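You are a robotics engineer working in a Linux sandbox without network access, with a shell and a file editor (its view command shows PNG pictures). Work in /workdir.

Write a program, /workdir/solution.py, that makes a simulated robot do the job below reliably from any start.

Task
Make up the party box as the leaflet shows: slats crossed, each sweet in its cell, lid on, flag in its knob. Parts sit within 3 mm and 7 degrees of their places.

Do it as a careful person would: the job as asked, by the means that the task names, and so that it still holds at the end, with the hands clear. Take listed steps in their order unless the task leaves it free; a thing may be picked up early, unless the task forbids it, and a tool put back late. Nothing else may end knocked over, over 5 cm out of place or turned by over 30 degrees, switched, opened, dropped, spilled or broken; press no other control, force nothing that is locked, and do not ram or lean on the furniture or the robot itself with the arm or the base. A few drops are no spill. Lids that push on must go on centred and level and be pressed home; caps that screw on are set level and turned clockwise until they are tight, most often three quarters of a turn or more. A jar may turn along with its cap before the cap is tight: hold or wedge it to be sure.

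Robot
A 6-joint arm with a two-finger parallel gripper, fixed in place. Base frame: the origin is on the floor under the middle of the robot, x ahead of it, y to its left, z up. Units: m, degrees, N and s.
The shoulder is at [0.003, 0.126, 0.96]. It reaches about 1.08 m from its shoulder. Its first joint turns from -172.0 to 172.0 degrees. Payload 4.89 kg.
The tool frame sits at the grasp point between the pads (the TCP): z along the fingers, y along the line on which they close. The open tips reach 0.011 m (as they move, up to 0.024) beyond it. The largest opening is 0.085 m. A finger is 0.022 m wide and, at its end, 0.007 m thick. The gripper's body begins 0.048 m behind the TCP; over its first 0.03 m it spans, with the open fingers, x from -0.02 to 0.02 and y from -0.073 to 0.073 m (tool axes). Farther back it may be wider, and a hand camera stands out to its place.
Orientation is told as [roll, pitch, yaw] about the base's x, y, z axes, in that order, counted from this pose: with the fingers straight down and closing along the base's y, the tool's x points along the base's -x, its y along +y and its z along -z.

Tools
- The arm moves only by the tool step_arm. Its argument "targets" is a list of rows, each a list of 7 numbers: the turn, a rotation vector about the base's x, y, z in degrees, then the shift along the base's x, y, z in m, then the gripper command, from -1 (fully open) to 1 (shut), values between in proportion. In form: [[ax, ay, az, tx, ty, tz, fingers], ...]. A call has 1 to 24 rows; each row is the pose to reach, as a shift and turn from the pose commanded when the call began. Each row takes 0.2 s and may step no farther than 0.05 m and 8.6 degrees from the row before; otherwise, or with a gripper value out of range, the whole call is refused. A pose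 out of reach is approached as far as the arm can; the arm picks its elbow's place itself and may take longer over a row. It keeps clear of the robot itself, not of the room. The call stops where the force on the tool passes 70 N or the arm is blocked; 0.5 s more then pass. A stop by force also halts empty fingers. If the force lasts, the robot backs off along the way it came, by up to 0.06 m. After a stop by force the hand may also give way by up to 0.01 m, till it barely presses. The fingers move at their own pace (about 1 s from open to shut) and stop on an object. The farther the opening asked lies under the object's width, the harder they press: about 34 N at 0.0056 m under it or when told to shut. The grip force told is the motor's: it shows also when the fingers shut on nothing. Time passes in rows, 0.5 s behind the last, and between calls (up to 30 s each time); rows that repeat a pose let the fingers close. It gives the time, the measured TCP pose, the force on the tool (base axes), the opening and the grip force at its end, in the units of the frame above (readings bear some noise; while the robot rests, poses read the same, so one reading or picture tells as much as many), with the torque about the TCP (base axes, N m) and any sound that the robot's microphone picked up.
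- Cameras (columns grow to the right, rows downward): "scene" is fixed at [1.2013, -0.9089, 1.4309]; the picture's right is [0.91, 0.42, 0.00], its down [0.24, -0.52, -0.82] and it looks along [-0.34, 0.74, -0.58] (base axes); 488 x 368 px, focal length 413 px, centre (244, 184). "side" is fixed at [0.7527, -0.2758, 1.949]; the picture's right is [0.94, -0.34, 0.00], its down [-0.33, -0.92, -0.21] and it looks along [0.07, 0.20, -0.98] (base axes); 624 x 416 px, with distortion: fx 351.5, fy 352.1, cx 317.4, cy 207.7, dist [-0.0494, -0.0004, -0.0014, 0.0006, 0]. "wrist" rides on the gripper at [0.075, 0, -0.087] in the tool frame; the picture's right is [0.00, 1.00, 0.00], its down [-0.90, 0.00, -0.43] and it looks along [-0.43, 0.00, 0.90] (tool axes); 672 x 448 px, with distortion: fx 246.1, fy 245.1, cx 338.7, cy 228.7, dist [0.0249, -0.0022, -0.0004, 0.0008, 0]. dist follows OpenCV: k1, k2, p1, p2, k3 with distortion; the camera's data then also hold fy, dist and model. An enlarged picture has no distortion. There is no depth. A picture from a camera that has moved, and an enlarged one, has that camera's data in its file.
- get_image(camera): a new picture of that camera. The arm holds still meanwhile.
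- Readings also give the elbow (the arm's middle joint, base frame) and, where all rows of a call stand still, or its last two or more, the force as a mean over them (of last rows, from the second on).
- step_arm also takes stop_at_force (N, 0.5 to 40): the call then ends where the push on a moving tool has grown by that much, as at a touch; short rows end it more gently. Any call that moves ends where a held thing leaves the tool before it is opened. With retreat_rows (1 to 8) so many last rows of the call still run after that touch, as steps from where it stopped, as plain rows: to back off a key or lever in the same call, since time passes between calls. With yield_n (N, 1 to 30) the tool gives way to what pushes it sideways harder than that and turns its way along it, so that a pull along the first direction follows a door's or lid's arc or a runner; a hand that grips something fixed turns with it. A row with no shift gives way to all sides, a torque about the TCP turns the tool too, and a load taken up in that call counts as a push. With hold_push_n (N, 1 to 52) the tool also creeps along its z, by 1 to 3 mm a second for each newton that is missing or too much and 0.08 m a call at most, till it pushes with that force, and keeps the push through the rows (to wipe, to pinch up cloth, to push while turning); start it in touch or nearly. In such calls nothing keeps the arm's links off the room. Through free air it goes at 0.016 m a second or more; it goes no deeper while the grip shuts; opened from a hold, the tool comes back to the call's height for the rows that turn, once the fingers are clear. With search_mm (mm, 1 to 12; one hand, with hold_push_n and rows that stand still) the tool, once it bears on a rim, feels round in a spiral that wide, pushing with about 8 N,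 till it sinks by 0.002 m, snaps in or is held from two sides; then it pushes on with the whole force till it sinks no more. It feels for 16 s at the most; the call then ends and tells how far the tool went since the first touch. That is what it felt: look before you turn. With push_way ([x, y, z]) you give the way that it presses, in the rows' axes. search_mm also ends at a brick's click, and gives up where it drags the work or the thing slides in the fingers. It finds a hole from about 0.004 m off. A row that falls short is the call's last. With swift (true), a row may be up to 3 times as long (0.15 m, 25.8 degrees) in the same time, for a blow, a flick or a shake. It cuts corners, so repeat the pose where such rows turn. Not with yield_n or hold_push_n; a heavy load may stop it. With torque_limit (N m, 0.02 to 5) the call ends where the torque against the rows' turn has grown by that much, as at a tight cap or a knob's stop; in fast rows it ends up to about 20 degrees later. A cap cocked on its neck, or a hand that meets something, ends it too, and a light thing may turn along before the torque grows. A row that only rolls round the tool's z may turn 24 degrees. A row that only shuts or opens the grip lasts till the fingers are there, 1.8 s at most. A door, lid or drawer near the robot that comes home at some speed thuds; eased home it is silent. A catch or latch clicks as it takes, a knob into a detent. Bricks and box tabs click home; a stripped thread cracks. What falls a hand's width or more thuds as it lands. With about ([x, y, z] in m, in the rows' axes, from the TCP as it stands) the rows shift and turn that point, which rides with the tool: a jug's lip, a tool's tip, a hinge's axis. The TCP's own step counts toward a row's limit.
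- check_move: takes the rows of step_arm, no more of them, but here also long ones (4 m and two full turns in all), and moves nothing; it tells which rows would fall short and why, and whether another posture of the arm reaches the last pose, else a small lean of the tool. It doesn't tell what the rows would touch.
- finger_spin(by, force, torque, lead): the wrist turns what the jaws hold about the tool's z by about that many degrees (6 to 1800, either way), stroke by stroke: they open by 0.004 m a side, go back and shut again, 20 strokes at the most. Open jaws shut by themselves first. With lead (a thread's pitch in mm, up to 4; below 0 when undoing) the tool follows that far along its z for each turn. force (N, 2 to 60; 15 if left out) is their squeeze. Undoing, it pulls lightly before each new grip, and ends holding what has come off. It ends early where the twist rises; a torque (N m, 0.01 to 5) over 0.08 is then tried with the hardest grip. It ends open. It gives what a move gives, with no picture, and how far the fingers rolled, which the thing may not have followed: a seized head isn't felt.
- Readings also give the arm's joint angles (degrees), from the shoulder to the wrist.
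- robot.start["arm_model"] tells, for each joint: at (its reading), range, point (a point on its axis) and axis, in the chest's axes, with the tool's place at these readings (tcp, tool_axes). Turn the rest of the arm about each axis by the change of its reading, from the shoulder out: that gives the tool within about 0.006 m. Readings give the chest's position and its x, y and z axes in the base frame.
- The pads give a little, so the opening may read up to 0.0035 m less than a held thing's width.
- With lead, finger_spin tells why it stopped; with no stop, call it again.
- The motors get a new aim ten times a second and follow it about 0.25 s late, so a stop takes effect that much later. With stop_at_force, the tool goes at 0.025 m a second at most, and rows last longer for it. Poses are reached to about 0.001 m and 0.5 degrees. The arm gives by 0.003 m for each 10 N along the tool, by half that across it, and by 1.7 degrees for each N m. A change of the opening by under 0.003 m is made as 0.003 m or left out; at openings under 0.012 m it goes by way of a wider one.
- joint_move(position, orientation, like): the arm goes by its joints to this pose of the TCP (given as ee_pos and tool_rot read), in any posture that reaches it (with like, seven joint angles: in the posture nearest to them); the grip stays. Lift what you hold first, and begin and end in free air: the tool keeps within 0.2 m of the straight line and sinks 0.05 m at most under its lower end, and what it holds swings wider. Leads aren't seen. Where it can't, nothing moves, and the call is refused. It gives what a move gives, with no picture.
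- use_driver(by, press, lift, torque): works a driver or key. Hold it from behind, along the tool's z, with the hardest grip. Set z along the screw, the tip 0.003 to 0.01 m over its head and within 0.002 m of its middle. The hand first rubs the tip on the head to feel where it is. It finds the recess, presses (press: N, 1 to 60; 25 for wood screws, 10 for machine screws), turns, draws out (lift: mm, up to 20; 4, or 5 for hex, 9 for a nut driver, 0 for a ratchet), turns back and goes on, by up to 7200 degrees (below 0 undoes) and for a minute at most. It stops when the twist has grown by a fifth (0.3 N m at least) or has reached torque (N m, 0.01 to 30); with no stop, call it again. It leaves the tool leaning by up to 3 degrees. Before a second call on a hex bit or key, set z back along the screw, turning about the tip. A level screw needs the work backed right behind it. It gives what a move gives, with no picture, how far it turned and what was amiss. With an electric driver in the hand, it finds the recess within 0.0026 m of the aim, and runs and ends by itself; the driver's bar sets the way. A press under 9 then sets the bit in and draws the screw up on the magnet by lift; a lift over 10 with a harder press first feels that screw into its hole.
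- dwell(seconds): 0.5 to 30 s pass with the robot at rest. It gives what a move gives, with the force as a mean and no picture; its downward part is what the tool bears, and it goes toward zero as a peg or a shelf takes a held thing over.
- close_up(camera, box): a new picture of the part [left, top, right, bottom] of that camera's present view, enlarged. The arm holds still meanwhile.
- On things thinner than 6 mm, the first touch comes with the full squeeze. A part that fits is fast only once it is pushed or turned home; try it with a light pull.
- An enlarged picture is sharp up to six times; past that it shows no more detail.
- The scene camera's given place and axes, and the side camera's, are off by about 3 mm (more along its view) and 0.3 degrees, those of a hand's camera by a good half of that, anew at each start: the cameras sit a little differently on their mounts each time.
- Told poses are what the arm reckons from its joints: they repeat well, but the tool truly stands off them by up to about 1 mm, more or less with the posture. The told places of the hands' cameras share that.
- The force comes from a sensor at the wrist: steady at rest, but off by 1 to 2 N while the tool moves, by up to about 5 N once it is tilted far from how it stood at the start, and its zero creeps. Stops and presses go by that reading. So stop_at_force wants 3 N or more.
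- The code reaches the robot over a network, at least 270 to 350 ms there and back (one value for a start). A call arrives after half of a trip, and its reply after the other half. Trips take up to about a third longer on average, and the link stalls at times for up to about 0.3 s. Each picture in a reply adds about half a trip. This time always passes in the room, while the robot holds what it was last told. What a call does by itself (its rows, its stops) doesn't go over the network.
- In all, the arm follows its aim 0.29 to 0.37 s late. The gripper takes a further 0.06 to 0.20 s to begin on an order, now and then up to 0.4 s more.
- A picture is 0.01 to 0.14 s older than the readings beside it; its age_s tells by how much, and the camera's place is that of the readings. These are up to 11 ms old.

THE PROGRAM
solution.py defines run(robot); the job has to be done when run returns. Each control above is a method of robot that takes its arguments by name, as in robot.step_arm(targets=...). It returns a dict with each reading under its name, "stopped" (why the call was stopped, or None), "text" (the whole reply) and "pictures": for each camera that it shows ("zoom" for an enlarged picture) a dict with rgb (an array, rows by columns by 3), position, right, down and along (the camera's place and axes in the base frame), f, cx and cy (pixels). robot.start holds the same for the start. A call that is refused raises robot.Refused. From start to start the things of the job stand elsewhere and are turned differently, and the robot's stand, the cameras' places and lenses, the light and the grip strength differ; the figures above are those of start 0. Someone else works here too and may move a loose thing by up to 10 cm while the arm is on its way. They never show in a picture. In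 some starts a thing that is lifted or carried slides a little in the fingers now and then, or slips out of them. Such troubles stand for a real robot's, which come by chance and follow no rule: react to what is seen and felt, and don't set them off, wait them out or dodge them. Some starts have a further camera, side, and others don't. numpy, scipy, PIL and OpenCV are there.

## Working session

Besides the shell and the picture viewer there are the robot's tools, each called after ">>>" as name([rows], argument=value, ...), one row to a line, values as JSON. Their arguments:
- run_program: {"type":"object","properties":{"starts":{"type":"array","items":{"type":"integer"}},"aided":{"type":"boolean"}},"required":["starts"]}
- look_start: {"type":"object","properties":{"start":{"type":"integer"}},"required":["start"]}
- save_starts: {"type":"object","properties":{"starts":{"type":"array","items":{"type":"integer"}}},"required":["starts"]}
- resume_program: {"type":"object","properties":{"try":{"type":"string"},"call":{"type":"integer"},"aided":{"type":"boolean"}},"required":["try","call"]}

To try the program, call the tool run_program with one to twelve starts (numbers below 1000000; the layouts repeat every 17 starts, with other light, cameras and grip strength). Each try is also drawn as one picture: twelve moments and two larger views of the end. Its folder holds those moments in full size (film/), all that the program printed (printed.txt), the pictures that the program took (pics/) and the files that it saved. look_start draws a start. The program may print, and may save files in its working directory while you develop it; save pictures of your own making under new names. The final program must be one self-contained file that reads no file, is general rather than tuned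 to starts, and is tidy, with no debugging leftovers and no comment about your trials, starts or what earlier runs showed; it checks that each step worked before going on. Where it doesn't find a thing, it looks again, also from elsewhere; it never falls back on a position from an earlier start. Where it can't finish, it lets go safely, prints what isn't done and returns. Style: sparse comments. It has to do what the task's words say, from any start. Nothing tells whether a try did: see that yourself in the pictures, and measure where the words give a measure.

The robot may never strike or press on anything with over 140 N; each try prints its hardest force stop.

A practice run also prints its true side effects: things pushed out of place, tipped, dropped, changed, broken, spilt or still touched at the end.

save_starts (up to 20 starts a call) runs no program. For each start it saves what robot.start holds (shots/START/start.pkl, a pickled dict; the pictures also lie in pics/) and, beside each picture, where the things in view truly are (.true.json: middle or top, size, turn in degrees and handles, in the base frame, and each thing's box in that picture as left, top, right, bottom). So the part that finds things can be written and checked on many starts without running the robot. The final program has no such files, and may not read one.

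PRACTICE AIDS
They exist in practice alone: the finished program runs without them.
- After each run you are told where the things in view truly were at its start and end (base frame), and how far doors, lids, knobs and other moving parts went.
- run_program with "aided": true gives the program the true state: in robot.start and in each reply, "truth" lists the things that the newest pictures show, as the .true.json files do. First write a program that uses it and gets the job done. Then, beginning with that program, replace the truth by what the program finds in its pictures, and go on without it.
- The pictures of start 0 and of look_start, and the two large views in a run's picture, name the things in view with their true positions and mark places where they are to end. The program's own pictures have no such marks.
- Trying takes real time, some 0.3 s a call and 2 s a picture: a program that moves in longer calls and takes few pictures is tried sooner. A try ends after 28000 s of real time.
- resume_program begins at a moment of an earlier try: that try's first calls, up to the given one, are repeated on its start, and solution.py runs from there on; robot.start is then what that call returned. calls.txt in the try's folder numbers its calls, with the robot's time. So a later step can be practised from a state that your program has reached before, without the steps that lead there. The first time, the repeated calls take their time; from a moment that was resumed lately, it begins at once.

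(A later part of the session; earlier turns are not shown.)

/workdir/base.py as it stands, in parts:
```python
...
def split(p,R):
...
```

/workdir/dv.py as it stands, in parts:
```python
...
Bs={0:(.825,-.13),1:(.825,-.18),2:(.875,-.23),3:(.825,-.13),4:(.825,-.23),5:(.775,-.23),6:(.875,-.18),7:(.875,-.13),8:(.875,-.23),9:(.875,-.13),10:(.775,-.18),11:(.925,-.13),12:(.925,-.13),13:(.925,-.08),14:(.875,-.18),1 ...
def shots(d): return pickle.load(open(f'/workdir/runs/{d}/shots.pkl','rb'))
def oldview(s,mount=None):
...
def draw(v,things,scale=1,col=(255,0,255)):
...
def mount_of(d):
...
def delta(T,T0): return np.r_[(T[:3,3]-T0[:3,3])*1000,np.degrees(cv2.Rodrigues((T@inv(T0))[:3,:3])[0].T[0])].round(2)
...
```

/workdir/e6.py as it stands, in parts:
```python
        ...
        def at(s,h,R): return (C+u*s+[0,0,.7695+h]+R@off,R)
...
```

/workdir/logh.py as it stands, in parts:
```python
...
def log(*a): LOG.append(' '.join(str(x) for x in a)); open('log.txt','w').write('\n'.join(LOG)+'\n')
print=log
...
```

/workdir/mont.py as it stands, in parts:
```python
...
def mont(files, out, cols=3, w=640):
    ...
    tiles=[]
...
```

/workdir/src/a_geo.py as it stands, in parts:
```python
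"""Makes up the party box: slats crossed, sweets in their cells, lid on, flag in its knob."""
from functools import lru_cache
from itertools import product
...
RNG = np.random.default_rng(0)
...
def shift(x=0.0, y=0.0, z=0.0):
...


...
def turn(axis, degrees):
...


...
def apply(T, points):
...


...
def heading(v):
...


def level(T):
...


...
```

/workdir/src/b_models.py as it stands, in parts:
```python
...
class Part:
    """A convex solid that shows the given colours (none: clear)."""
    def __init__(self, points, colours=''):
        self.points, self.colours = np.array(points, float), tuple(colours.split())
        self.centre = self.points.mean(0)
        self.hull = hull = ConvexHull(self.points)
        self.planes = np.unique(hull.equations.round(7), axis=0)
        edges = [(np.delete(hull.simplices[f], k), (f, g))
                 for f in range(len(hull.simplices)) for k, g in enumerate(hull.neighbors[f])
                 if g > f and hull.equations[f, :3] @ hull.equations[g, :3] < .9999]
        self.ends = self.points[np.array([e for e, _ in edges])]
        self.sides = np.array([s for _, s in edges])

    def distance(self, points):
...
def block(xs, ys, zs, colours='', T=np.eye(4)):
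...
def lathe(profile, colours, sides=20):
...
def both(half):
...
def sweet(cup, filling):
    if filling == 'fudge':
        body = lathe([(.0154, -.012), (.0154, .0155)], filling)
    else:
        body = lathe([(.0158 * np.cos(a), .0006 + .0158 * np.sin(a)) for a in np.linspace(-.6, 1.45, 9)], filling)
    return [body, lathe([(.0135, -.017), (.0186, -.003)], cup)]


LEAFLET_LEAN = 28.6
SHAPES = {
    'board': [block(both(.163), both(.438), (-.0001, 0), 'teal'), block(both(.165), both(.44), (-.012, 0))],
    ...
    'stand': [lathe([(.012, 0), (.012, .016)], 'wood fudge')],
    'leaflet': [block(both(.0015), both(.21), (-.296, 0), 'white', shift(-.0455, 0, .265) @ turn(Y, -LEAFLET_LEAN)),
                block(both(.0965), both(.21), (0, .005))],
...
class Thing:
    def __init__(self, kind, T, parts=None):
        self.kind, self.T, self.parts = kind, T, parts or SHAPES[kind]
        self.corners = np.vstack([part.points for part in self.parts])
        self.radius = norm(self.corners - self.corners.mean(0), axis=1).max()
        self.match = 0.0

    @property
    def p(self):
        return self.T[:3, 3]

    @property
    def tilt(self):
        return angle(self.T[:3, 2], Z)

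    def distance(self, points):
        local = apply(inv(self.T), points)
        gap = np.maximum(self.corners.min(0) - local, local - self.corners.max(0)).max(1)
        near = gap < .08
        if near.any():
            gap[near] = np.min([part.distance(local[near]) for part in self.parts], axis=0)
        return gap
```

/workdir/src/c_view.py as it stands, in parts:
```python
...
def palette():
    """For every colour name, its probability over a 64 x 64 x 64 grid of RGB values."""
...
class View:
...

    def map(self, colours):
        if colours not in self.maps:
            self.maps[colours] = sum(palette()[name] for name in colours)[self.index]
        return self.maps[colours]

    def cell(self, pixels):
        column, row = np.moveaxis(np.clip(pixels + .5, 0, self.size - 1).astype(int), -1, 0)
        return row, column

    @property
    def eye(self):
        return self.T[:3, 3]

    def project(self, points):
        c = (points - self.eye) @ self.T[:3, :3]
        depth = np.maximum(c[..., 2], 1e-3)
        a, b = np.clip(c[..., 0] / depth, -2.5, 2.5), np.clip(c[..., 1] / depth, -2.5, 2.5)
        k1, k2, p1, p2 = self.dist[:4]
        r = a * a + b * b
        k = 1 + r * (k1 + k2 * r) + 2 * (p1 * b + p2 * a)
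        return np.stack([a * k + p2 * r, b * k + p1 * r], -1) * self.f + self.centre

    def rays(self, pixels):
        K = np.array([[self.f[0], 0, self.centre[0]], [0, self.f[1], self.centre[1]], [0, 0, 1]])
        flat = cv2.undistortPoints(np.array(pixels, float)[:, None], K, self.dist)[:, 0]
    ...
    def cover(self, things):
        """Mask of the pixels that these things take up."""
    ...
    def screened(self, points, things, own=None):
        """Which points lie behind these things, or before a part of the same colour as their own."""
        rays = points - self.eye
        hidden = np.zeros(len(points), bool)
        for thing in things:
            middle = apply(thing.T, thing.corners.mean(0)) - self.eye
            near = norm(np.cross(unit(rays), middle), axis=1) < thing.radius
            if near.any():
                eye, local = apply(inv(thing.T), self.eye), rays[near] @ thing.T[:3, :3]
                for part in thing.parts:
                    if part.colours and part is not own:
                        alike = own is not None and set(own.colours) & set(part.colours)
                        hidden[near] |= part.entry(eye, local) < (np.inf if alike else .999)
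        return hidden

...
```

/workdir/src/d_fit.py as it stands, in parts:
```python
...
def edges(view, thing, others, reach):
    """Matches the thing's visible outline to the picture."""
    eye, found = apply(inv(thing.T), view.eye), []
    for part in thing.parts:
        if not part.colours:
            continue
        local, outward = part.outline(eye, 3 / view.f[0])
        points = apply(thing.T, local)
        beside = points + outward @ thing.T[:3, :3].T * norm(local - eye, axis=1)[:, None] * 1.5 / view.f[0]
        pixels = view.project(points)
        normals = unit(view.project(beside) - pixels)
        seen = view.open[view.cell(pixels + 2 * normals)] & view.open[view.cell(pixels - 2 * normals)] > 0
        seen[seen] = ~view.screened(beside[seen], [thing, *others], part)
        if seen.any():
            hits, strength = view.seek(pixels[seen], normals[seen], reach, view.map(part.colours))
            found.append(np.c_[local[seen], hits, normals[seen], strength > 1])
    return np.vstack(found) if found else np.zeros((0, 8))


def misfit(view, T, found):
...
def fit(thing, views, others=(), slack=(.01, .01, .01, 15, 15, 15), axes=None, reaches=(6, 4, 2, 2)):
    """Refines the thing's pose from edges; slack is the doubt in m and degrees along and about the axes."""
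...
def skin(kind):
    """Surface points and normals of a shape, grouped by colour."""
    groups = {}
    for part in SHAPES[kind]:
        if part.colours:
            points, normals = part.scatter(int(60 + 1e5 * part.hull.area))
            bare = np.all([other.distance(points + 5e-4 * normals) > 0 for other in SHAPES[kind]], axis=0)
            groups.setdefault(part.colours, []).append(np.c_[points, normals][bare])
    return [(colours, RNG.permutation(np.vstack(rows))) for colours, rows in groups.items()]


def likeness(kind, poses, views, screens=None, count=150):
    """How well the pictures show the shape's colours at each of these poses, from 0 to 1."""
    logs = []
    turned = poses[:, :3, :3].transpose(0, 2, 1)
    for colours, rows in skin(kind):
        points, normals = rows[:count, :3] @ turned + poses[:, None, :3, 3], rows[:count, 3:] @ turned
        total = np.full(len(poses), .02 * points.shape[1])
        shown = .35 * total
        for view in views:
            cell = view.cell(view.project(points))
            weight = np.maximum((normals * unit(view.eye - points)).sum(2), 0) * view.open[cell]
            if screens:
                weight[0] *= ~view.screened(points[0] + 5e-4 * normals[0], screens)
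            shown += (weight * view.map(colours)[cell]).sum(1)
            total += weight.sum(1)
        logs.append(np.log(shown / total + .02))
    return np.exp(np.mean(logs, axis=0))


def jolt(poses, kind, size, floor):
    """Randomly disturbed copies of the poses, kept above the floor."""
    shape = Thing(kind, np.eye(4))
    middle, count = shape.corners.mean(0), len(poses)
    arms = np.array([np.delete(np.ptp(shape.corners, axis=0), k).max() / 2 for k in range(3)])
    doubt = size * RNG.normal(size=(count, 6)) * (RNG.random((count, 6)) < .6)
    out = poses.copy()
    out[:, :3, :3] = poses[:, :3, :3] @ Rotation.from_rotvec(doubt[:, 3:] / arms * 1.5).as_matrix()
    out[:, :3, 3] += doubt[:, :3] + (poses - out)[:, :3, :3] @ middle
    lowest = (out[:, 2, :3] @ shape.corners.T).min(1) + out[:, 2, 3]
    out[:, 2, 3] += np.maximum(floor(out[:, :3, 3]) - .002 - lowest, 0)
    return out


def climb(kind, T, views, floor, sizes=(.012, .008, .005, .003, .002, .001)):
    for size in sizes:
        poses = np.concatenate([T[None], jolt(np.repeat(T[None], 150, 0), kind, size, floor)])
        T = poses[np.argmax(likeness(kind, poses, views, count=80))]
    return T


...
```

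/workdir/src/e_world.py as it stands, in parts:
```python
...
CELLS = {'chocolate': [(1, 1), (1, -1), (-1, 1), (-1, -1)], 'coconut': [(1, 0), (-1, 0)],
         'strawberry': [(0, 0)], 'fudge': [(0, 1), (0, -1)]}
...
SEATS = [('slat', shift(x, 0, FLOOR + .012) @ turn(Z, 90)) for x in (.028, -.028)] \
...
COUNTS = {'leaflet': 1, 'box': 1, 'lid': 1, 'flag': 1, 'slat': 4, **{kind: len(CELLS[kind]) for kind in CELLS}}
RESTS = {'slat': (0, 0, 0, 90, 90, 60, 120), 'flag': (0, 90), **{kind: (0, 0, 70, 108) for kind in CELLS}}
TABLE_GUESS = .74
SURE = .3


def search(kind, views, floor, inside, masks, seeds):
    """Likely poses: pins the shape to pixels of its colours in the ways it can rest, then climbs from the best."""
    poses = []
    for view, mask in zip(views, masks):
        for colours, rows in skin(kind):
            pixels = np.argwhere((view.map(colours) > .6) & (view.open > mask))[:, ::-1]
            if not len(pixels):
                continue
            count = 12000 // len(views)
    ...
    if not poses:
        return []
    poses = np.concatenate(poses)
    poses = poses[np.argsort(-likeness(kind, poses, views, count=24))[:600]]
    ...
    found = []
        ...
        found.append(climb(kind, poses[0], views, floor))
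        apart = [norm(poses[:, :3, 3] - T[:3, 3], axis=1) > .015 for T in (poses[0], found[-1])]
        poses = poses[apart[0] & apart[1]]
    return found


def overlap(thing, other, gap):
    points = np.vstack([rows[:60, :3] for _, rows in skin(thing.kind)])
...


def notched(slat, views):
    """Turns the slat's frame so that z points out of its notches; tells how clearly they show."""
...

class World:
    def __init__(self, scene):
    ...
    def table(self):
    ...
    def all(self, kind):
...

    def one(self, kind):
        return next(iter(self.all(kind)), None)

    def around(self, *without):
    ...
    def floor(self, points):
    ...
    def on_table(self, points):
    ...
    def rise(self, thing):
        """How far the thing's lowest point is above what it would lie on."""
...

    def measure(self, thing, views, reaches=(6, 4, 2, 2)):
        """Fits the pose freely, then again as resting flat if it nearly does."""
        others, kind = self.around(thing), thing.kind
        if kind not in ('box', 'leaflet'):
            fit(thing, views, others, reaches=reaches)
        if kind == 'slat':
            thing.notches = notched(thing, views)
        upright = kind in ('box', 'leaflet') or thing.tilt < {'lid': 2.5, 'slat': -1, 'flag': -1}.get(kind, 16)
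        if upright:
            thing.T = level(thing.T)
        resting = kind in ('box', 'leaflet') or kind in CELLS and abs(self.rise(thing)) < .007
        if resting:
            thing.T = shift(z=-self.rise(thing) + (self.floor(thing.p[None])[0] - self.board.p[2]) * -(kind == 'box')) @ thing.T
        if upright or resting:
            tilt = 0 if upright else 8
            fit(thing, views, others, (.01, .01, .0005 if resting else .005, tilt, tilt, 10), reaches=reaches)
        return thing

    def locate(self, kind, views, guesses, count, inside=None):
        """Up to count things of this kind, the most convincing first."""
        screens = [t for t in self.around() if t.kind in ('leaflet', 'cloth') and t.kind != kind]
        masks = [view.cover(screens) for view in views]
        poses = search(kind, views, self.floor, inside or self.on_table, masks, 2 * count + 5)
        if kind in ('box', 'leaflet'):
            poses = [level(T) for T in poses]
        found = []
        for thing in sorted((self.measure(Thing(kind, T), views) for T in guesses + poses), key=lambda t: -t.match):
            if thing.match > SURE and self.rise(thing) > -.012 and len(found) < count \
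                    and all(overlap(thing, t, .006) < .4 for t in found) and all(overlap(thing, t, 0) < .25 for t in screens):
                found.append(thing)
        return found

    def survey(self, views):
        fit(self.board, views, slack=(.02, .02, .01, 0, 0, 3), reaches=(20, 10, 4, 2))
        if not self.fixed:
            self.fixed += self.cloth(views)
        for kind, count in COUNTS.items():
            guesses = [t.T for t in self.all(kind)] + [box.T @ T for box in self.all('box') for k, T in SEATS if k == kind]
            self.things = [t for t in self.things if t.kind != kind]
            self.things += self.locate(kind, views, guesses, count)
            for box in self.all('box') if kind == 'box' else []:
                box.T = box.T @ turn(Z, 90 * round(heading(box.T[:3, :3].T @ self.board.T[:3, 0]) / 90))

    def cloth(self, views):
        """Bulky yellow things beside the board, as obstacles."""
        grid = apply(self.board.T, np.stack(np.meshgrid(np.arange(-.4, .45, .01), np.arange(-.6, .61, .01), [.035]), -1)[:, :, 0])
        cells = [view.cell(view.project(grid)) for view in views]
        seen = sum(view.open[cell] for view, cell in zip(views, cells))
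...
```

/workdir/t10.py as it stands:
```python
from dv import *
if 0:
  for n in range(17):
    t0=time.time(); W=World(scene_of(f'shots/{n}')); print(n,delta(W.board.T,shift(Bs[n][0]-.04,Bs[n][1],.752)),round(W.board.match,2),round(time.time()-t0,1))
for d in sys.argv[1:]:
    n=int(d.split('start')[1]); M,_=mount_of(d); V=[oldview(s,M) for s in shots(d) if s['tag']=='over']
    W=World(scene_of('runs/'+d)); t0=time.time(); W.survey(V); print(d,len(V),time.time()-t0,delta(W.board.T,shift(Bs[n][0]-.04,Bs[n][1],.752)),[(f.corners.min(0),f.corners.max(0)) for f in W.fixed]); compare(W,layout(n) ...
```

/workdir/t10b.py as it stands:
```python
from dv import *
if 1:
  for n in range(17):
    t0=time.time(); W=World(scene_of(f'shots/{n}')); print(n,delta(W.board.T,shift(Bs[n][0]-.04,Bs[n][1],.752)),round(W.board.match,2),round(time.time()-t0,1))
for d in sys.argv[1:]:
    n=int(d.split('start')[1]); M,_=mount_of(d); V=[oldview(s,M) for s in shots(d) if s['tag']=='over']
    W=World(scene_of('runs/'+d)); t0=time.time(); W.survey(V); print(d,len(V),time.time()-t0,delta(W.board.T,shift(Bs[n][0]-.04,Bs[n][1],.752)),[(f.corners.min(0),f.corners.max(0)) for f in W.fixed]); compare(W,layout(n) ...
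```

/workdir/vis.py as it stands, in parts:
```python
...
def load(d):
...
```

View /workdir/v/a.png

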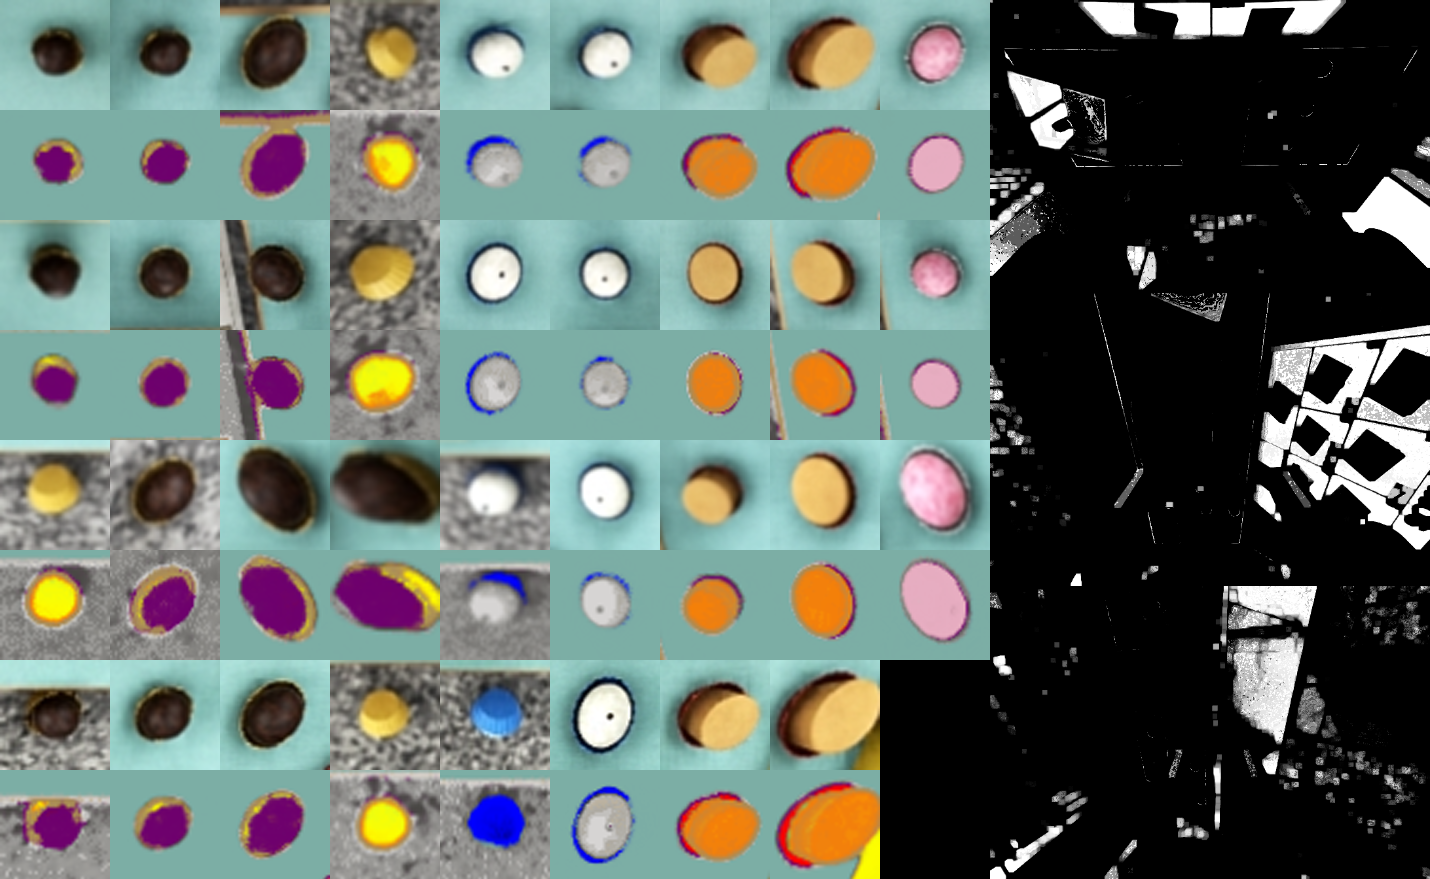

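```bash
cd /workdir; cat > ed.py <<'E'
import sys
def sub(f,*pairs):
    f='/workdir/src/'+f; s=open(f).read()
    for a,b in zip(pairs[::2],pairs[1::2]):
        if s.count(a)!=1: print('!!',s.count(a),'matches:',a[:70]); continue
        s=s.replace(a,b)
    open(f,'w').write(s)
def between(f,a,b,new):
    f='/workdir/src/'+f; s=open(f).read(); i=s.index(a); j=s.index(b,i+1) if b else len(s); open(f,'w').write(s[:i]+new+s[j:])
E
python3 - <<'E'
from ed import *
sub('b_models.py',"""        self.points, self.colours = np.array(points, float), tuple(colours.split())
""","""        self.points, self.colours = np.array(points, float), tuple(colours.split())
        self.contents = ()
""","""    return [body, lathe([(.0135, -.017), (.0186, -.003)], cup)]""","""    case = lathe([(.0135, -.017), (.0186, -.003)], cup)
    case.contents = body.colours
    return [body, case]""","(-.296, 0), 'white',","(-.296, 0), 'paper',")
sub('c_view.py',"""        if colours not in self.maps:
            self.maps[colours] = sum(palette()[name] for name in colours)[self.index]
        return self.maps[colours]
""","""        if colours not in self.maps:
            self.maps[colours] = self.paper() if colours == ('paper',) else sum(palette()[name] for name in colours)[self.index]
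        return self.maps[colours]

    def paper(self):
        \"\"\"White and smooth, unlike the speckled table.\"\"\"
        grey = self.image.mean(2)
        mean = cv2.blur(grey, (7, 7))
        rough = cv2.erode(np.sqrt(np.maximum(cv2.blur(grey * grey, (7, 7)) - mean ** 2, 0)) / (mean + 10), np.ones((9, 9)))
        return np.clip(1.5 - rough / .02, 0, 1) * np.clip(4 * self.map(('white',)) - .8, 0, 1)
""","alike = own is not None and set(own.colours) & set(part.colours)","alike = own is not None and set(own.colours + own.contents) & set(part.colours + part.contents)")
sub('d_fit.py',"view.map(part.colours))","view.map(part.colours + part.contents))",
"""            groups.setdefault""","""            bare &= (normals[:, 2] < .99) | (not part.contents)
            groups.setdefault""",
"    logs = []\n","    logs, weights = [], []\n",
"""        total = np.full(len(poses), .02 * points.shape[1])
        shown = .35 * total
""","""        total = np.full(len(poses), .02 * points.shape[1])
        shown = .1 * total
""","""        logs.append(np.log(shown / total + .02))
    return np.exp(np.mean(logs, axis=0))""","""        logs.append(np.log(shown / total + .03))
        weights.append(total / points.shape[1])
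    return np.exp(np.average(logs, axis=0, weights=weights))""")
between('e_world.py','class World:','    @property','''def patches(views, colour, height, size):
    """Level patches of this colour at least size cm wide, each as its points, the largest first."""
    grid = np.stack(np.meshgrid(np.arange(.2, 1.5, .01), np.arange(-1.2, 1.2, .01), [height]), -1)[:, :, 0]
    cells = [view.cell(view.project(grid)) for view in views]
    seen = sum(view.open[cell] for view, cell in zip(views, cells))
    shown = sum(view.open[cell] * view.map((colour,))[cell] for view, cell in zip(views, cells))
    count, labels = cv2.connectedComponents(cv2.morphologyEx((shown > .55 * seen).astype(np.uint8), cv2.MORPH_OPEN, np.ones((size, size))))
    return sorted((grid[labels == k] for k in range(1, count)), key=len, reverse=True)


def find_board(views):
    found = patches(views, 'teal', TABLE_GUESS + .012, 2)
    if not found or len(found[0]) < 300:
        return None
    points = np.vstack([p for p in found if len(p) > 20 and norm(p.mean(0) - found[0].mean(0)) < .6])
    corners = cv2.boxPoints(cv2.minAreaRect(points[:, :2].astype(np.float32)))
    middle, across = corners.mean(0), min(corners[1] - corners[0], corners[2] - corners[1], key=norm)
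    T = at(turn(Z, heading(across * np.sign(across @ middle))), (*middle, points[0, 2]))
    return fit(Thing('board', T), views, slack=(.02, .02, .01, 0, 0, 3), reaches=(20, 10, 4, 2))


class World:
    def __init__(self, board):
        self.board, self.things, self.fixed = board, [], []

''')
between('e_world.py','    def measure(','    def locate(','''    def measure(self, thing, views, reaches=(6, 4, 2, 2)):
        """Refines the thing's pose, taking it to rest flat where it nearly does."""
        others, kind = self.around(thing), thing.kind
        if kind in CELLS:
            self.measure_sweet(thing, views, others, reaches)
        elif kind in ('box', 'leaflet'):
            thing.T = at(level(thing.T), (*thing.p[:2], self.board.p[2] if kind == 'box' else self.table))
            fit(thing, views, others, (.01, .01, .001, 0, 0, 5), reaches=reaches)
        else:
            fit(thing, views, others, reaches=reaches)
        if kind == 'slat':
            thing.notches = notched(thing, views)
        return thing

    def measure_sweet(self, thing, views, others, reaches):
        fit(thing, views, others, reaches=reaches[:2])
        height = self.floor(thing.p[None])[0] + .017
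        resting = abs(thing.p[2] - height) < .009
        if resting:
            ray = thing.p - views[0].eye
            thing.T = shift(*ray * (height - thing.p[2]) / ray[2]) @ thing.T
        lying = np.array([at(turn(Z, yaw) @ turn(Y, tilt), thing.p) for tilt in (45, 70, 108) for yaw in range(0, 360, 20)])
        lying = lying[np.argsort(-likeness(thing.kind, lying, views))[:2]]
        slack = (.005, .005, .0007 if resting else .005)
        options = [fit(Thing(thing.kind, T), views, others, (*slack, tilt, tilt, tilt), reaches=reaches[1:])
                   for T, tilt in ((shift(*thing.p), 0), (thing.T, 10), (lying[0], 10), (lying[1], 10))]
        best = max(options, key=lambda t: t.match * (1.05 if t.tilt < .01 else 1 if t.tilt > 25 else .8))
        thing.T, thing.match = best.T, best.match

''')
between('e_world.py','    def survey(',None,'''    def survey(self, views):
        if not self.things:
            self.board = find_board(views) or self.board
            self.fixed = [Thing('cloth', np.eye(4), [Part([(x, y, self.table + z) for x, y, _ in patch for z in (0, .11)], 'yellow')])
                          for patch in patches(views, 'yellow', self.table + .047, 5)
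                          if self.on_table(patch).any() and np.mean(self.floor(patch)) < self.table + .006]
        for kind, count in COUNTS.items():
            guesses = [t.T for t in self.all(kind)] + [box.T @ T for box in self.all('box') for k, T in SEATS if k == kind]
            self.things = [t for t in self.things if t.kind != kind]
            self.things += self.locate(kind, views, guesses, count)
            for box in self.all('box') if kind == 'box' else []:
                box.T = box.T @ turn(Z, 90 * round(heading(box.T[:3, :3].T @ self.board.T[:3, 0]) / 90))


''')
E
sed -i "s/W=World(scene_of(f'shots\/{n}'))/W=World(find_board([scene_of(f'shots\/{n}')]))/; s/W=World(scene_of('runs\/'+d))/W=World(find_board([scene_of('runs\/'+d)]))/" t10.py
export OMP_NUM_THREADS=1 OPENBLAS_NUM_THREADS=1; sed 's/^if 0/if 1/' t10.py > t10b.py; python3 t10b.py | tr '\n' ';' & python3 t10.py 016_start2 007_start1 007_start5 > v/o.txt; wait; cat v/o.txt
```

```text
0 [-0.52  1.92 -2.93  0.    0.   -0.65] 0.57 0.8;1 [ 5.6  -3.18  1.73  0.    0.    0.33] 0.59 0.0;2 [-0.41  4.58  8.21  0.    0.    0.11] 0.69 0.0;3 [-5.57 -7.23 -9.31  0.    0.    0.21] 0.68 0.1;4 [-2.58  2.83  4.73  0.    0.    0.05] 0.67 0.1;5 [ 2.04 -5.16 -4.07  0.    0.   -0.12] 0.62 0.0;6 [ 4.7  -3.47 -7.73  0.    0.   -0.3 ] 0.68 0.0;7 [ 6.81 -1.8   0.36  0.    0.    0.06] 0.68 0.0;8 [-1.76  1.49 -6.73  0.    0.    0.48] 0.69 0.0;9 [-0.88  1.65  4.71  0.    0.   -0.05] 0.65 0.0;10 [-6.48  0.7  -9.9   0.    0.   -0.04] 0.72 0.0;11 [0.77 0.98 1.77 0.   0.   0.04] 0.63 0.0;12 [-1.19 -2.61 -3.22  0.    0.    0.11] 0.68 0.0;13 [ 2.25  1.71 -0.62  0.    0.   -0.07] 0.58 0.0;14 [-1.34 -7.62  3.83  0.    0.    0.14] 0.56 0.0;15 [ -6.61   5.76 -13.14   0.     0.    -0.78] 0.53 0.0;16 [-3.53  3.6   6.45  0.    0.   -0.08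] 0.73 0.0;016_start2 5 25.635292291641235 [ 1.99  0.94 -2.    0.    0.    0.05] [(array([0.5  , 0.06 , 0.738]), array([0.65 , 0.22 , 0.848]))]
leafl [-112.   35.   -2.] tilt 0/0 m 0.30 | box [-0.  0.  1.] tilt 0/0 m 0.92 | lid [1. 0. 1.] tilt 0/0 m 0.66 | flag [ 2. 10.  2.] tilt 10/3 m 0.62 | slat [-217.   15.  -27.] tilt 82/180 m 0.61 | choco [-0.  0. -1.] tilt 0/0 m 0.76 | choco [ 1.  0. -1.] tilt 0/0 m 0.72 | choco [ 0.  0. -1.] tilt 0/0 m 0.70 | choco [-100.  264.  -14.] tilt 120/0 m 0.49 | cocon [ 0.  1. -2.] tilt 0/0 m 0.65 | cocon [ 0.  1. -2.] tilt 0/0 m 0.64 | straw [-0. -0. -1.] tilt 0/0 m 0.86 | fudge [-0.  1. -0.] tilt 0/0 m 0.69 | fudge [ 0.  0. -0.] tilt 0/0 m 0.58 | 
007_start1 3 16.629487991333008 [ 1.87  1.53 -3.71  0.    0.    0.05] []
leafl [0. 0. 0.] tilt 0/0 m 0.42 | box [-1.  0.  1.] tilt 0/0 m 0.91 | lid [ 2. -0.  0.] tilt 1/0 m 0.60 | flag [0. 5. 3.] tilt 6/3 m 0.63 | slat [-1.  2. -2.] tilt 9/0 m 0.84 | slat [-1.  1.  1.] tilt 179/180 m 0.81 | slat [-1.  2.  2.] tilt 166/180 m 0.79 | slat [-1.  0.  1.] tilt 1/0 m 0.73 | choco [-0.  2. -3.] tilt 0/0 m 0.65 | choco [-2. -3.  5.] tilt 0/0 m 0.64 | choco [ 0. -1. -3.] tilt 0/0 m 0.64 | choco [-4.  3. -4.] tilt 131/108 m 0.50 | cocon [-1.  1. -3.] tilt 0/0 m 0.64 | cocon [238. 480.  -4.] tilt 70/0 m 0.42 | straw [-2. -1. -3.] tilt 0/0 m 0.68 | fudge [-1. -0. -2.] tilt 0/0 m 0.58 | fudge [ 0.  1. -2.] tilt 0/0 m 0.49 | 
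007_start5 3 17.279455423355103 [ 3.39  1.19 -2.55  0.    0.    0.06] []
leafl [0. 0. 0.] tilt 0/0 m 0.43 | box [ 1. -0.  1.] tilt 0/0 m 0.91 | lid [ 2. -0.  1.] tilt 1/0 m 0.66 | flag [2. 9. 2.] tilt 8/3 m 0.70 | slat [ 1.  1. -1.] tilt 3/0 m 0.88 | slat [ 0. -2.  4.] tilt 156/180 m 0.80 | slat [ 0. -0.  6.] tilt 21/180 m 0.74 | slat [-113.    0.    1.] tilt 1/180 m 0.59 | choco [ 1.  0. -2.] tilt 0/0 m 0.79 | choco [ 2.  1. -2.] tilt 0/0 m 0.74 | choco [ 2.  1. -2.] tilt 29/0 m 0.72 | choco [ 2. -1. -1.] tilt 115/108 m 0.66 | cocon [ 1.  1. -1.] tilt 115/108 m 0.68 | cocon [230. 460.  -2.] tilt 84/108 m 0.42 | straw [-0. -5.  9.] tilt 52/0 m 0.76 | fudge [ 1.  0. -1.] tilt 0/0 m 0.71 | fudge [ 1.  0. -1.] tilt 0/0 m 0.65 | 
```

```bash
cd /workdir; cat > t12.py <<'E'
from dv import *
d='016_start2'; M,_=mount_of(d); V=[oldview(s,M) for s in shots(d)[:5]]; t=Thing('leaflet',shift(Bs[2][0]-.315,Bs[2][1],.74))
ims=[draw(V[i],[t],1) for i in(0,3,4)]
T0=t.T.copy(); fit(t,V,slack=(.01,.01,.001,0,0,5)); print(delta(t.T,T0),t.match,likeness('leaflet',t.T[None],V))
M,_=mount_of('009_start3'); t=Thing('leaflet',shift(Bs[3][0]-.315,Bs[3][1],.74)); ims+=[draw(oldview(s,M),[t]) for s in shots('014_start3')[:2]]
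s=pickle.load(open('shots/1/start.pkl','rb')); ims.append(draw(View(s['pictures']['wrist']),[Thing('leaflet',shift(Bs[1][0]-.315,Bs[1][1],.74))]))
mont(ims,'v/a.png',3,520)
E
python3 t12.py
```

```text
[-5.1   0.04  2.16  0.    0.    0.41] 0.5696160060043789 [0.6234]
```

View /workdir/v/a.png

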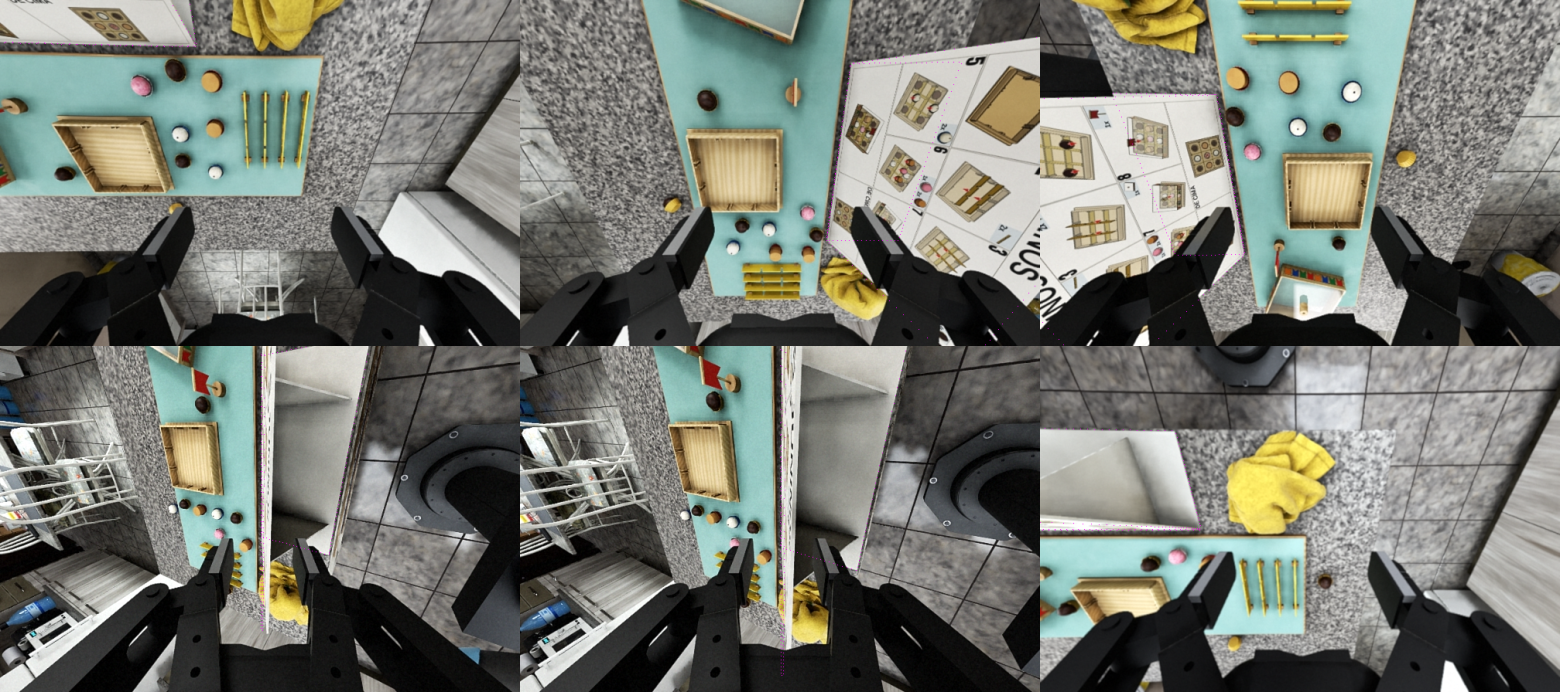

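```bash
cd /workdir; python3 - <<'E'
from ed import *
sub('b_models.py',"shift(-.0455, 0, .265)","shift(*LEAFLET_TOP)","LEAFLET_LEAN = 28.6\n","LEAFLET_TOP, LEAFLET_LEAN = (-.048, 0, .265), 28.6\nLEVEL_KINDS = ('box', 'leaflet')\n")
between('c_view.py','    def map(','    def cell(','''    def map(self, colours):
        """For each pixel, the probability that it shows one of these colours."""
        if colours not in self.maps:
            self.maps[colours] = sum(self.plain(name) if name in ('white', 'paper') else palette()[name][self.index]
                                     for name in colours)
        return self.maps[colours]

    def plain(self, name):
        """White that is smooth or bright, unlike the speckled table."""
        grey, white = self.image.mean(2), palette()['white'][self.index]
        mean = cv2.blur(grey, (7, 7))
        rough = cv2.erode(np.sqrt(np.maximum(cv2.blur(grey * grey, (7, 7)) - mean ** 2, 0)) / (mean + 10), np.ones((9, 9)))
        if name == 'paper':
            return np.clip(1.5 - rough / .02, 0, 1) * np.clip(4 * white - .8, 0, 1)
        bright = cv2.dilate(cv2.erode(grey, np.ones((5, 5))), np.ones((7, 7)))
        return np.minimum(1.5 * white, 1) * np.clip(np.maximum(1.6 - rough / .03, (bright - 170) / 30), .1, 1)

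    def blank(self, cloth):
        """Leaves out the yellow regions that belong to this cloth."""
        count, labels = cv2.connectedComponents(cv2.dilate((self.map(('yellow',)) > .3).astype(np.uint8), np.ones((5, 5))))
        share = np.bincount(labels.ravel(), self.cover([cloth]).ravel()) / np.bincount(labels.ravel())
        self.open[(share > .3)[labels] & (labels > 0)] = 0

''')
sub('d_fit.py',"""    out = poses.copy()
""","""    if kind in LEVEL_KINDS:
        doubt *= (3, 3, 0, 0, 0, 1)
    out = poses.copy()
""","total = np.full(len(poses), .02 * points.shape[1])","total = np.full(len(poses), .05 * points.shape[1])","views, count=80))]","views, count=400 if kind in LEVEL_KINDS else 80))]")
sub('e_world.py',"""        apart = [norm(poses[:, :3, 3] - T[:3, 3], axis=1) > .015 for T in (poses[0], found[-1])]
        poses = poses[apart[0] & apart[1]]""","""        apart = norm(poses[:, :3, 3] - poses[0, :3, 3], axis=1) > .015
        poses = poses[apart & (Thing(kind, found[-1]).distance(poses[:, :3, 3]) > .008)]""",
"        elif kind in ('box', 'leaflet'):","        elif kind in LEVEL_KINDS:","(.01, .01, .001, 0, 0, 5), reaches=reaches)","(.01, .01, .001, 0, 0, 5), reaches=(12, *reaches))",
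"""        if kind in ('box', 'leaflet'):
            poses = [level(T) for T in poses]
""","",
"""        for kind, count in COUNTS.items():
            guesses = [t.T for t in self.all(kind)] + [box.T @ T for box in self.all('box') for k, T in SEATS if k == kind]
""","""        for view, cloth in product(views, self.all_fixed('cloth')):
            view.blank(cloth)
        for kind, count in COUNTS.items():
            guesses = [t.T for t in self.all(kind)] + [box.T @ T for box in self.all('box') for k, T in SEATS if k == kind]
            if kind == 'leaflet':
                guesses += [climb(kind, self.board.T @ shift(-.275, y, -.012), views, self.floor) for y in (-.2, 0, .2)]
""","""    def one(self""","""    def all_fixed(self, kind):
        return [t for t in self.fixed if t.kind == kind]

    def one(self""")
E
export OMP_NUM_THREADS=1 OPENBLAS_NUM_THREADS=1; python3 t10.py 016_start2 007_start10 > v/o2.txt & python3 t10.py 007_start1 007_start5 > v/o.txt; wait; cat v/o2.txt v/o.txt | sed 's/ tilt / /g; s/\. / /g; s/\.\]/]/g'
```

```text
016_start2 5 28.600518703460693 [ 1.99  0.94 -2    0    0    0.05] [(array([0.5  , 0.06 , 0.738]), array([0.65 , 0.22 , 0.848]))]
leafl [-4 -1  2] 0/0 m 0.55 | box [-0  0  2] 0/0 m 0.92 | lid [1 0 1] 0/0 m 0.65 | flag [2 5 1] 6/3 m 0.63 | slat [-1  1  1] 179/180 m 0.83 | slat [-0  0 -1] 4/0 m 0.81 | slat [-1 -2  2] 166/180 m 0.80 | slat [-20  -0   2] 1/0 m 0.65 | choco [-0  0 -1] 0/0 m 0.75 | choco [ 0  0 -1] 0/0 m 0.74 | choco [ 1  0 -1] 0/0 m 0.72 | choco [ 2  4 -2] 107/108 m 0.53 | cocon [ 0  1 -2] 0/0 m 0.75 | cocon [-0  1 -2] 0/0 m 0.70 | straw [ 0 -0 -1] 0/0 m 0.80 | fudge [-0  1 -0] 0/0 m 0.68 | fudge [ 0  0 -0] 0/0 m 0.58 | 
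007_start10 3 17.1351478099823 [ 2.56 -0.12 -2.08  0    0    0.04] []
leafl [ -3 153  -2] 0/0 m 0.43 | box [ 0 -0  1] 0/0 m 0.89 | lid [ 1 -1 -1] 1/0 m 0.70 | flag [ 1  4 -0] 5/3 m 0.68 | slat [ 1  1 -0] 3/0 m 0.84 | slat [ 0 -3  3] 171/180 m 0.80 | slat [ 1 -0  2] 0/0 m 0.78 | slat [ 1 -0  2] 180/180 m 0.75 | choco [ 1  0 -1] 0/0 m 0.74 | choco [ 0  0 -1] 0/0 m 0.71 | choco [ 1 -0 -2] 0/0 m 0.70 | choco [ 2 -0 -2] 0/0 m 0.68 | cocon [ 2  0 -2] 0/0 m 0.60 | cocon [247 380  -2] 71/0 m 0.42 | straw [ 2  1 -2] 0/0 m 0.71 | fudge [1 0 0] 0/0 m 0.65 | fudge [ 1  0 -0] 0/0 m 0.63 | 
007_start1 3 18.2470965385437 [ 1.87  1.53 -3.71  0    0    0.05] []
leafl [0 0 0] 0/0 m 0.44 | box [-1  0  1] 0/0 m 0.89 | lid [ 2 -0  0] 1/0 m 0.57 | flag [0 6 3] 7/3 m 0.62 | slat [-1  1  0] 0/0 m 0.85 | slat [-1  1  1] 180/180 m 0.80 | slat [-1  3 -0] 172/180 m 0.76 | slat [-1  0  1] 2/0 m 0.73 | choco [ 0 -1 -3] 0/0 m 0.62 | choco [-2 -4  6] 0/0 m 0.59 | choco [-1  0 -3] 0/0 m 0.56 | choco [ 394 -450  -16] 73/0 m 0.31 | cocon [-1  1 -3] 0/0 m 0.77 | cocon [ 2  1 -3] 0/0 m 0.64 | straw [-2 -1 -4] 0/0 m 0.65 | fudge [-1 -1 -2] 0/0 m 0.57 | fudge [ 0  1 -2] 0/0 m 0.55 | 
007_start5 3 17.330777406692505 [ 3.39  1.19 -2.55  0    0    0.06] []
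leafl [0 0 0] 0/0 m 0.49 | box [ 1 -0  1] 0/0 m 0.89 | lid [ 2 -0  1] 1/0 m 0.66 | flag [1 9 2] 8/3 m 0.69 | slat [1 1 0] 2/0 m 0.88 | slat [ 1 -0  1] 1/0 m 0.86 | slat [1 1 1] 179/180 m 0.84 | slat [1 0 0] 180/180 m 0.79 | choco [ 1  0 -2] 0/0 m 0.78 | choco [ 2  1 -2] 0/0 m 0.73 | choco [ 3  1 -2] 0/0 m 0.69 | choco [ 194 -561   -1] 54/108 m 0.31 | cocon [ 1 -0 -2] 0/0 m 0.80 | cocon [230 478  -1] 73/108 m 0.53 | straw [438  45  16] 114/0 m 0.36 | fudge [ 1  0 -1] 0/0 m 0.70 | fudge [ 1  0 -1] 0/0 m 0.66 | 
```

```bash
cd /workdir; python3 - <<'E'
from ed import *
between('e_world.py','def search(','def overlap(','''def search(kind, views, floor, seeds):
    """Likely poses: pins the shape to pixels of its colours in the ways it can rest, then climbs from the best."""
    poses, count = [], 8000 // len(views)
    for view, (colours, rows) in product(views, skin(kind)):
        pixels = np.argwhere(view.map(colours) * view.open > .5)[:, ::-1]
        if not len(pixels):
            continue
        rays = view.rays(pixels[RNG.integers(len(pixels), size=count)])
        T = np.tile(np.eye(4), (count, 1, 1))
        turns = np.c_[RNG.choice(RESTS.get(kind, [0]), count), RNG.uniform(0, 360, count)]
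        T[:, :3, :3] = Rotation.from_euler('xz', turns, degrees=True).as_matrix()
        pins = np.einsum('nij,nj->ni', T[:, :3, :3], rows[RNG.integers(len(rows), size=count), :3])
        height = -(T[:, 2, :3] @ Thing(kind, T[0]).corners.T).min(1)
        if kind not in LEVEL_KINDS:
            height += RNG.uniform(0, .045, count) * (RNG.random(count) < .3)
        for _ in range(3):
            z = floor(T[:, :3, 3]) + height + pins[:, 2]
            T[:, :3, 3] = view.eye + rays * ((z - view.eye[2]) / np.minimum(rays[:, 2], -.05))[:, None] - pins
        poses.append(T)
    if not poses:
        return []
    poses = np.concatenate(poses)
    poses = poses[np.argsort(-likeness(kind, poses, views, count=24))[:2000]]
    poses = poses[np.argsort(-likeness(kind, poses, views))]
    found = []
    while len(poses) and len(found) < seeds:
        found.append(climb(kind, poses[0], views, floor))
        apart = norm(poses[:, :3, 3] - poses[0, :3, 3], axis=1) > .015
        poses = poses[apart & (Thing(kind, found[-1]).distance(poses[:, :3, 3]) > .008)]
    return found


''')
between('e_world.py','    def locate(','    def survey(','''    def locate(self, kind, views, guesses, count):
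        """Up to count things of this kind, the most convincing first."""
        known = [t for t in self.things if t.kind != 'box' or kind == 'lid']
        options, found = [self.measure(Thing(kind, T), views) for T in guesses], []
        for skipped in (None, known, known, []):
            sure = [t for t in found if t.match > SURE]
            if len(sure) == count:
                break
            if skipped is not None:
                rest = [view.without(skipped + sure) for view in views]
                options += [self.measure(Thing(kind, T), views) for T in search(kind, rest, self.floor, count - len(sure) + 2)]
            found = []
            for thing in sorted(options, key=lambda t: -t.match):
                if thing.match > PLAUSIBLE and self.rise(thing) > -.012 and len(found) < count \\
                        and all(overlap(thing, t, .006) < .4 for t in found):
                    found.append(thing)
        return found

''')
between('e_world.py',"        for view, cloth in product",None,'''        for view, cloth in product(views, self.all_fixed('cloth')):
            view.blank(cloth)
        before, self.things = self.things, []
        for kind, count in COUNTS.items():
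            guesses = [t.T for t in before if t.kind == kind]
            guesses += [box.T @ T for box in self.all('box') for k, T in SEATS if k == kind]
            if kind == 'leaflet':
                guesses += [climb(kind, self.board.T @ shift(-.275, y, -.012), views, self.floor) for y in (-.1, 0, .1)]
            self.things += self.locate(kind, views, guesses, count)
            if kind == 'leaflet':
                table = Thing('table', self.board.T, [block((-.38, .38), both(.59), (-.013, -.012), 'grey')])
                for view in views:
                    view.open &= view.cover([table])
            for box in self.all('box') if kind == 'box' else []:
                box.T = box.T @ turn(Z, 90 * round(heading(box.T[:3, :3].T @ self.board.T[:3, 0]) / 90))


''')
sub('e_world.py',"SURE = .3\n","PLAUSIBLE, SURE = .38, .55\n")
sub('c_view.py',"    def cell(","""    def without(self, things):
        view = copy(self)
        view.open = self.open & (1 - cv2.dilate(self.cover(things), np.ones((5, 5))))
        return view

    def cell(""")
sub('a_geo.py',"from functools","from copy import copy\nfrom functools")
sub('b_models.py',"        self.match = 0.0\n","        self.match = self.notches = 0.0\n")
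E
cat > t13.py <<'E'
from dv import *
for d in('016_start2','007_start1','007_start10'):
    n=int(d.split('start')[1]); M,_=mount_of(d); V=[oldview(s,M) for s in shots(d) if s['tag'] in('over','box')]; t=Thing('board',shift(Bs[n][0]-.04,Bs[n][1],.752)); F=[]
    for v in V:
        f=edges(v,t,[],6); f=f[f[:,7]>0]; F.append(np.c_[f[:,:2],-misfit(v,t.T,f)*norm(apply(t.T,f[:,:3])-v.eye,axis=1)/v.f[0]*1000])
    F=np.vstack(F); print([round(float(np.median(F[m,2])),1) for m in(F[:,0]<-.1625,F[:,0]>.1625,F[:,1]<-.4375,F[:,1]>.4375)])
E
export OMP_NUM_THREADS=1 OPENBLAS_NUM_THREADS=1; python3 t13.py;  python3 t10.py 016_start2 007_start10 > v/o2.txt & python3 t10.py 007_start1 007_start5 > v/o.txt; wait; cat v/o2.txt v/o.txt | sed 's/ tilt / /g; s/\. / /g; s/\.\]/]/g'
```

```text
[-3.2, 0.2, -3.4, -0.2]
[-2.7, -1.5, -1.0, -0.5]
[-3.4, -0.1, -1.1, -0.5]
016_start2 5 21.74617028236389 [ 1.99  0.94 -2    0    0    0.05] [(array([0.5  , 0.06 , 0.738]), array([0.65 , 0.22 , 0.848]))]
leafl [-4 -1  2] 0/0 m 0.55 | box [-0  0  2] 0/0 m 0.91 | lid [1 0 1] 0/0 m 0.65 | flag [2 3 1] 4/3 m 0.61 | slat [-1  0 -0] 4/0 m 0.81 | slat [-1 -2  2] 171/180 m 0.78 | slat [-0  2 -2] 170/180 m 0.77 | slat [-0 -0  2] 0/0 m 0.75 | choco [-0  0 -1] 0/0 m 0.74 | choco [ 1  0 -2] 0/0 m 0.74 | choco [ 0  0 -1] 0/0 m 0.71 | choco [ 0  1 -1] 112/108 m 0.59 | cocon [ 0  1 -2] 0/0 m 0.76 | cocon [ 0  1 -2] 0/0 m 0.71 | straw [ 0 -0 -1] 0/0 m 0.79 | fudge [-0  0 -0] 0/0 m 0.66 | fudge [ 0  0 -0] 0/0 m 0.57 | 
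007_start10 3 14.412943363189697 [ 2.56 -0.12 -2.08  0    0    0.04] []
leafl [839 832  -2] 0/0 m 0.47 | box [ 0 -0  1] 0/0 m 0.88 | lid [ 1 -1 -0] 1/0 m 0.72 | flag [1 9 1] 9/3 m 0.64 | slat [1 0 1] 1/0 m 0.85 | slat [ 1 -3  7] 167/180 m 0.76 | slat [ 1 -0  2] 0/0 m 0.74 | slat [-15  -1   2] 1/180 m 0.74 | choco [ 1  0 -1] 0/0 m 0.76 | choco [ 1  0 -2] 42/0 m 0.76 | choco [ 1 -1 -2] 0/0 m 0.73 | choco [ 0  0 -1] 0/0 m 0.70 | cocon [ 1  0 -2] 0/0 m 0.73 | cocon [ 2  1 -2] 48/0 m 0.68 | straw [ 0 -0 -2] 50/0 m 0.75 | fudge [ 1  0 -0] 0/0 m 0.63 | fudge [1 0 0] 0/0 m 0.61 | 
007_start1 3 16.585918426513672 [ 1.87  1.53 -3.71  0    0    0.05] []
leafl [0 0 0] 0/0 m 0.47 | box [-1  0  1] 0/0 m 0.90 | lid [ 2 -0  0] 1/0 m 0.56 | flag [-0  3  2] 4/3 m 0.65 | slat [-1  1  0] 1/0 m 0.81 | slat [-1  1  1] 180/180 m 0.80 | slat [-0  3  1] 172/180 m 0.74 | slat [-1  0  1] 1/0 m 0.73 | choco [-0  2 -3] 0/0 m 0.62 | choco [-0 -1 -3] 0/0 m 0.61 | choco [-2 -4  7] 0/0 m 0.60 | choco [-4  1 -3] 160/108 m 0.56 | cocon [-1  1 -3] 0/0 m 0.76 | cocon [ 2  1 -3] 0/0 m 0.63 | straw [-2 -1 -3] 0/0 m 0.64 | fudge [-1 -0 -2] 0/0 m 0.57 | fudge [-1  0  2] 0/0 m 0.56 | 
007_start5 3 16.278286457061768 [ 3.39  1.19 -2.55  0    0    0.06] []
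leafl [0 0 0] 0/0 m 0.50 | box [ 1 -0  1] 0/0 m 0.89 | lid [ 2 -0  1] 1/0 m 0.64 | flag [2 8 1] 8/3 m 0.68 | slat [ 1  1 -1] 2/0 m 0.86 | slat [ 1 -0  1] 1/0 m 0.82 | slat [-21   1  -1] 179/180 m 0.76 | slat [1 0 1] 179/180 m 0.75 | choco [ 1  0 -2] 0/0 m 0.77 | choco [ 2  1 -2] 0/0 m 0.73 | choco [ 2  0 -2] 0/0 m 0.64 | choco [ 2 -1 -1] 114/108 m 0.64 | cocon [ 1 -0 -2] 0/0 m 0.78 | cocon [-108 -194    1] 0/0 m 0.40 | straw [-1 -2  7] 50/0 m 0.72 | fudge [ 1  0 -1] 0/0 m 0.69 | fudge [ 1  1 -1] 0/0 m 0.64 | 
```

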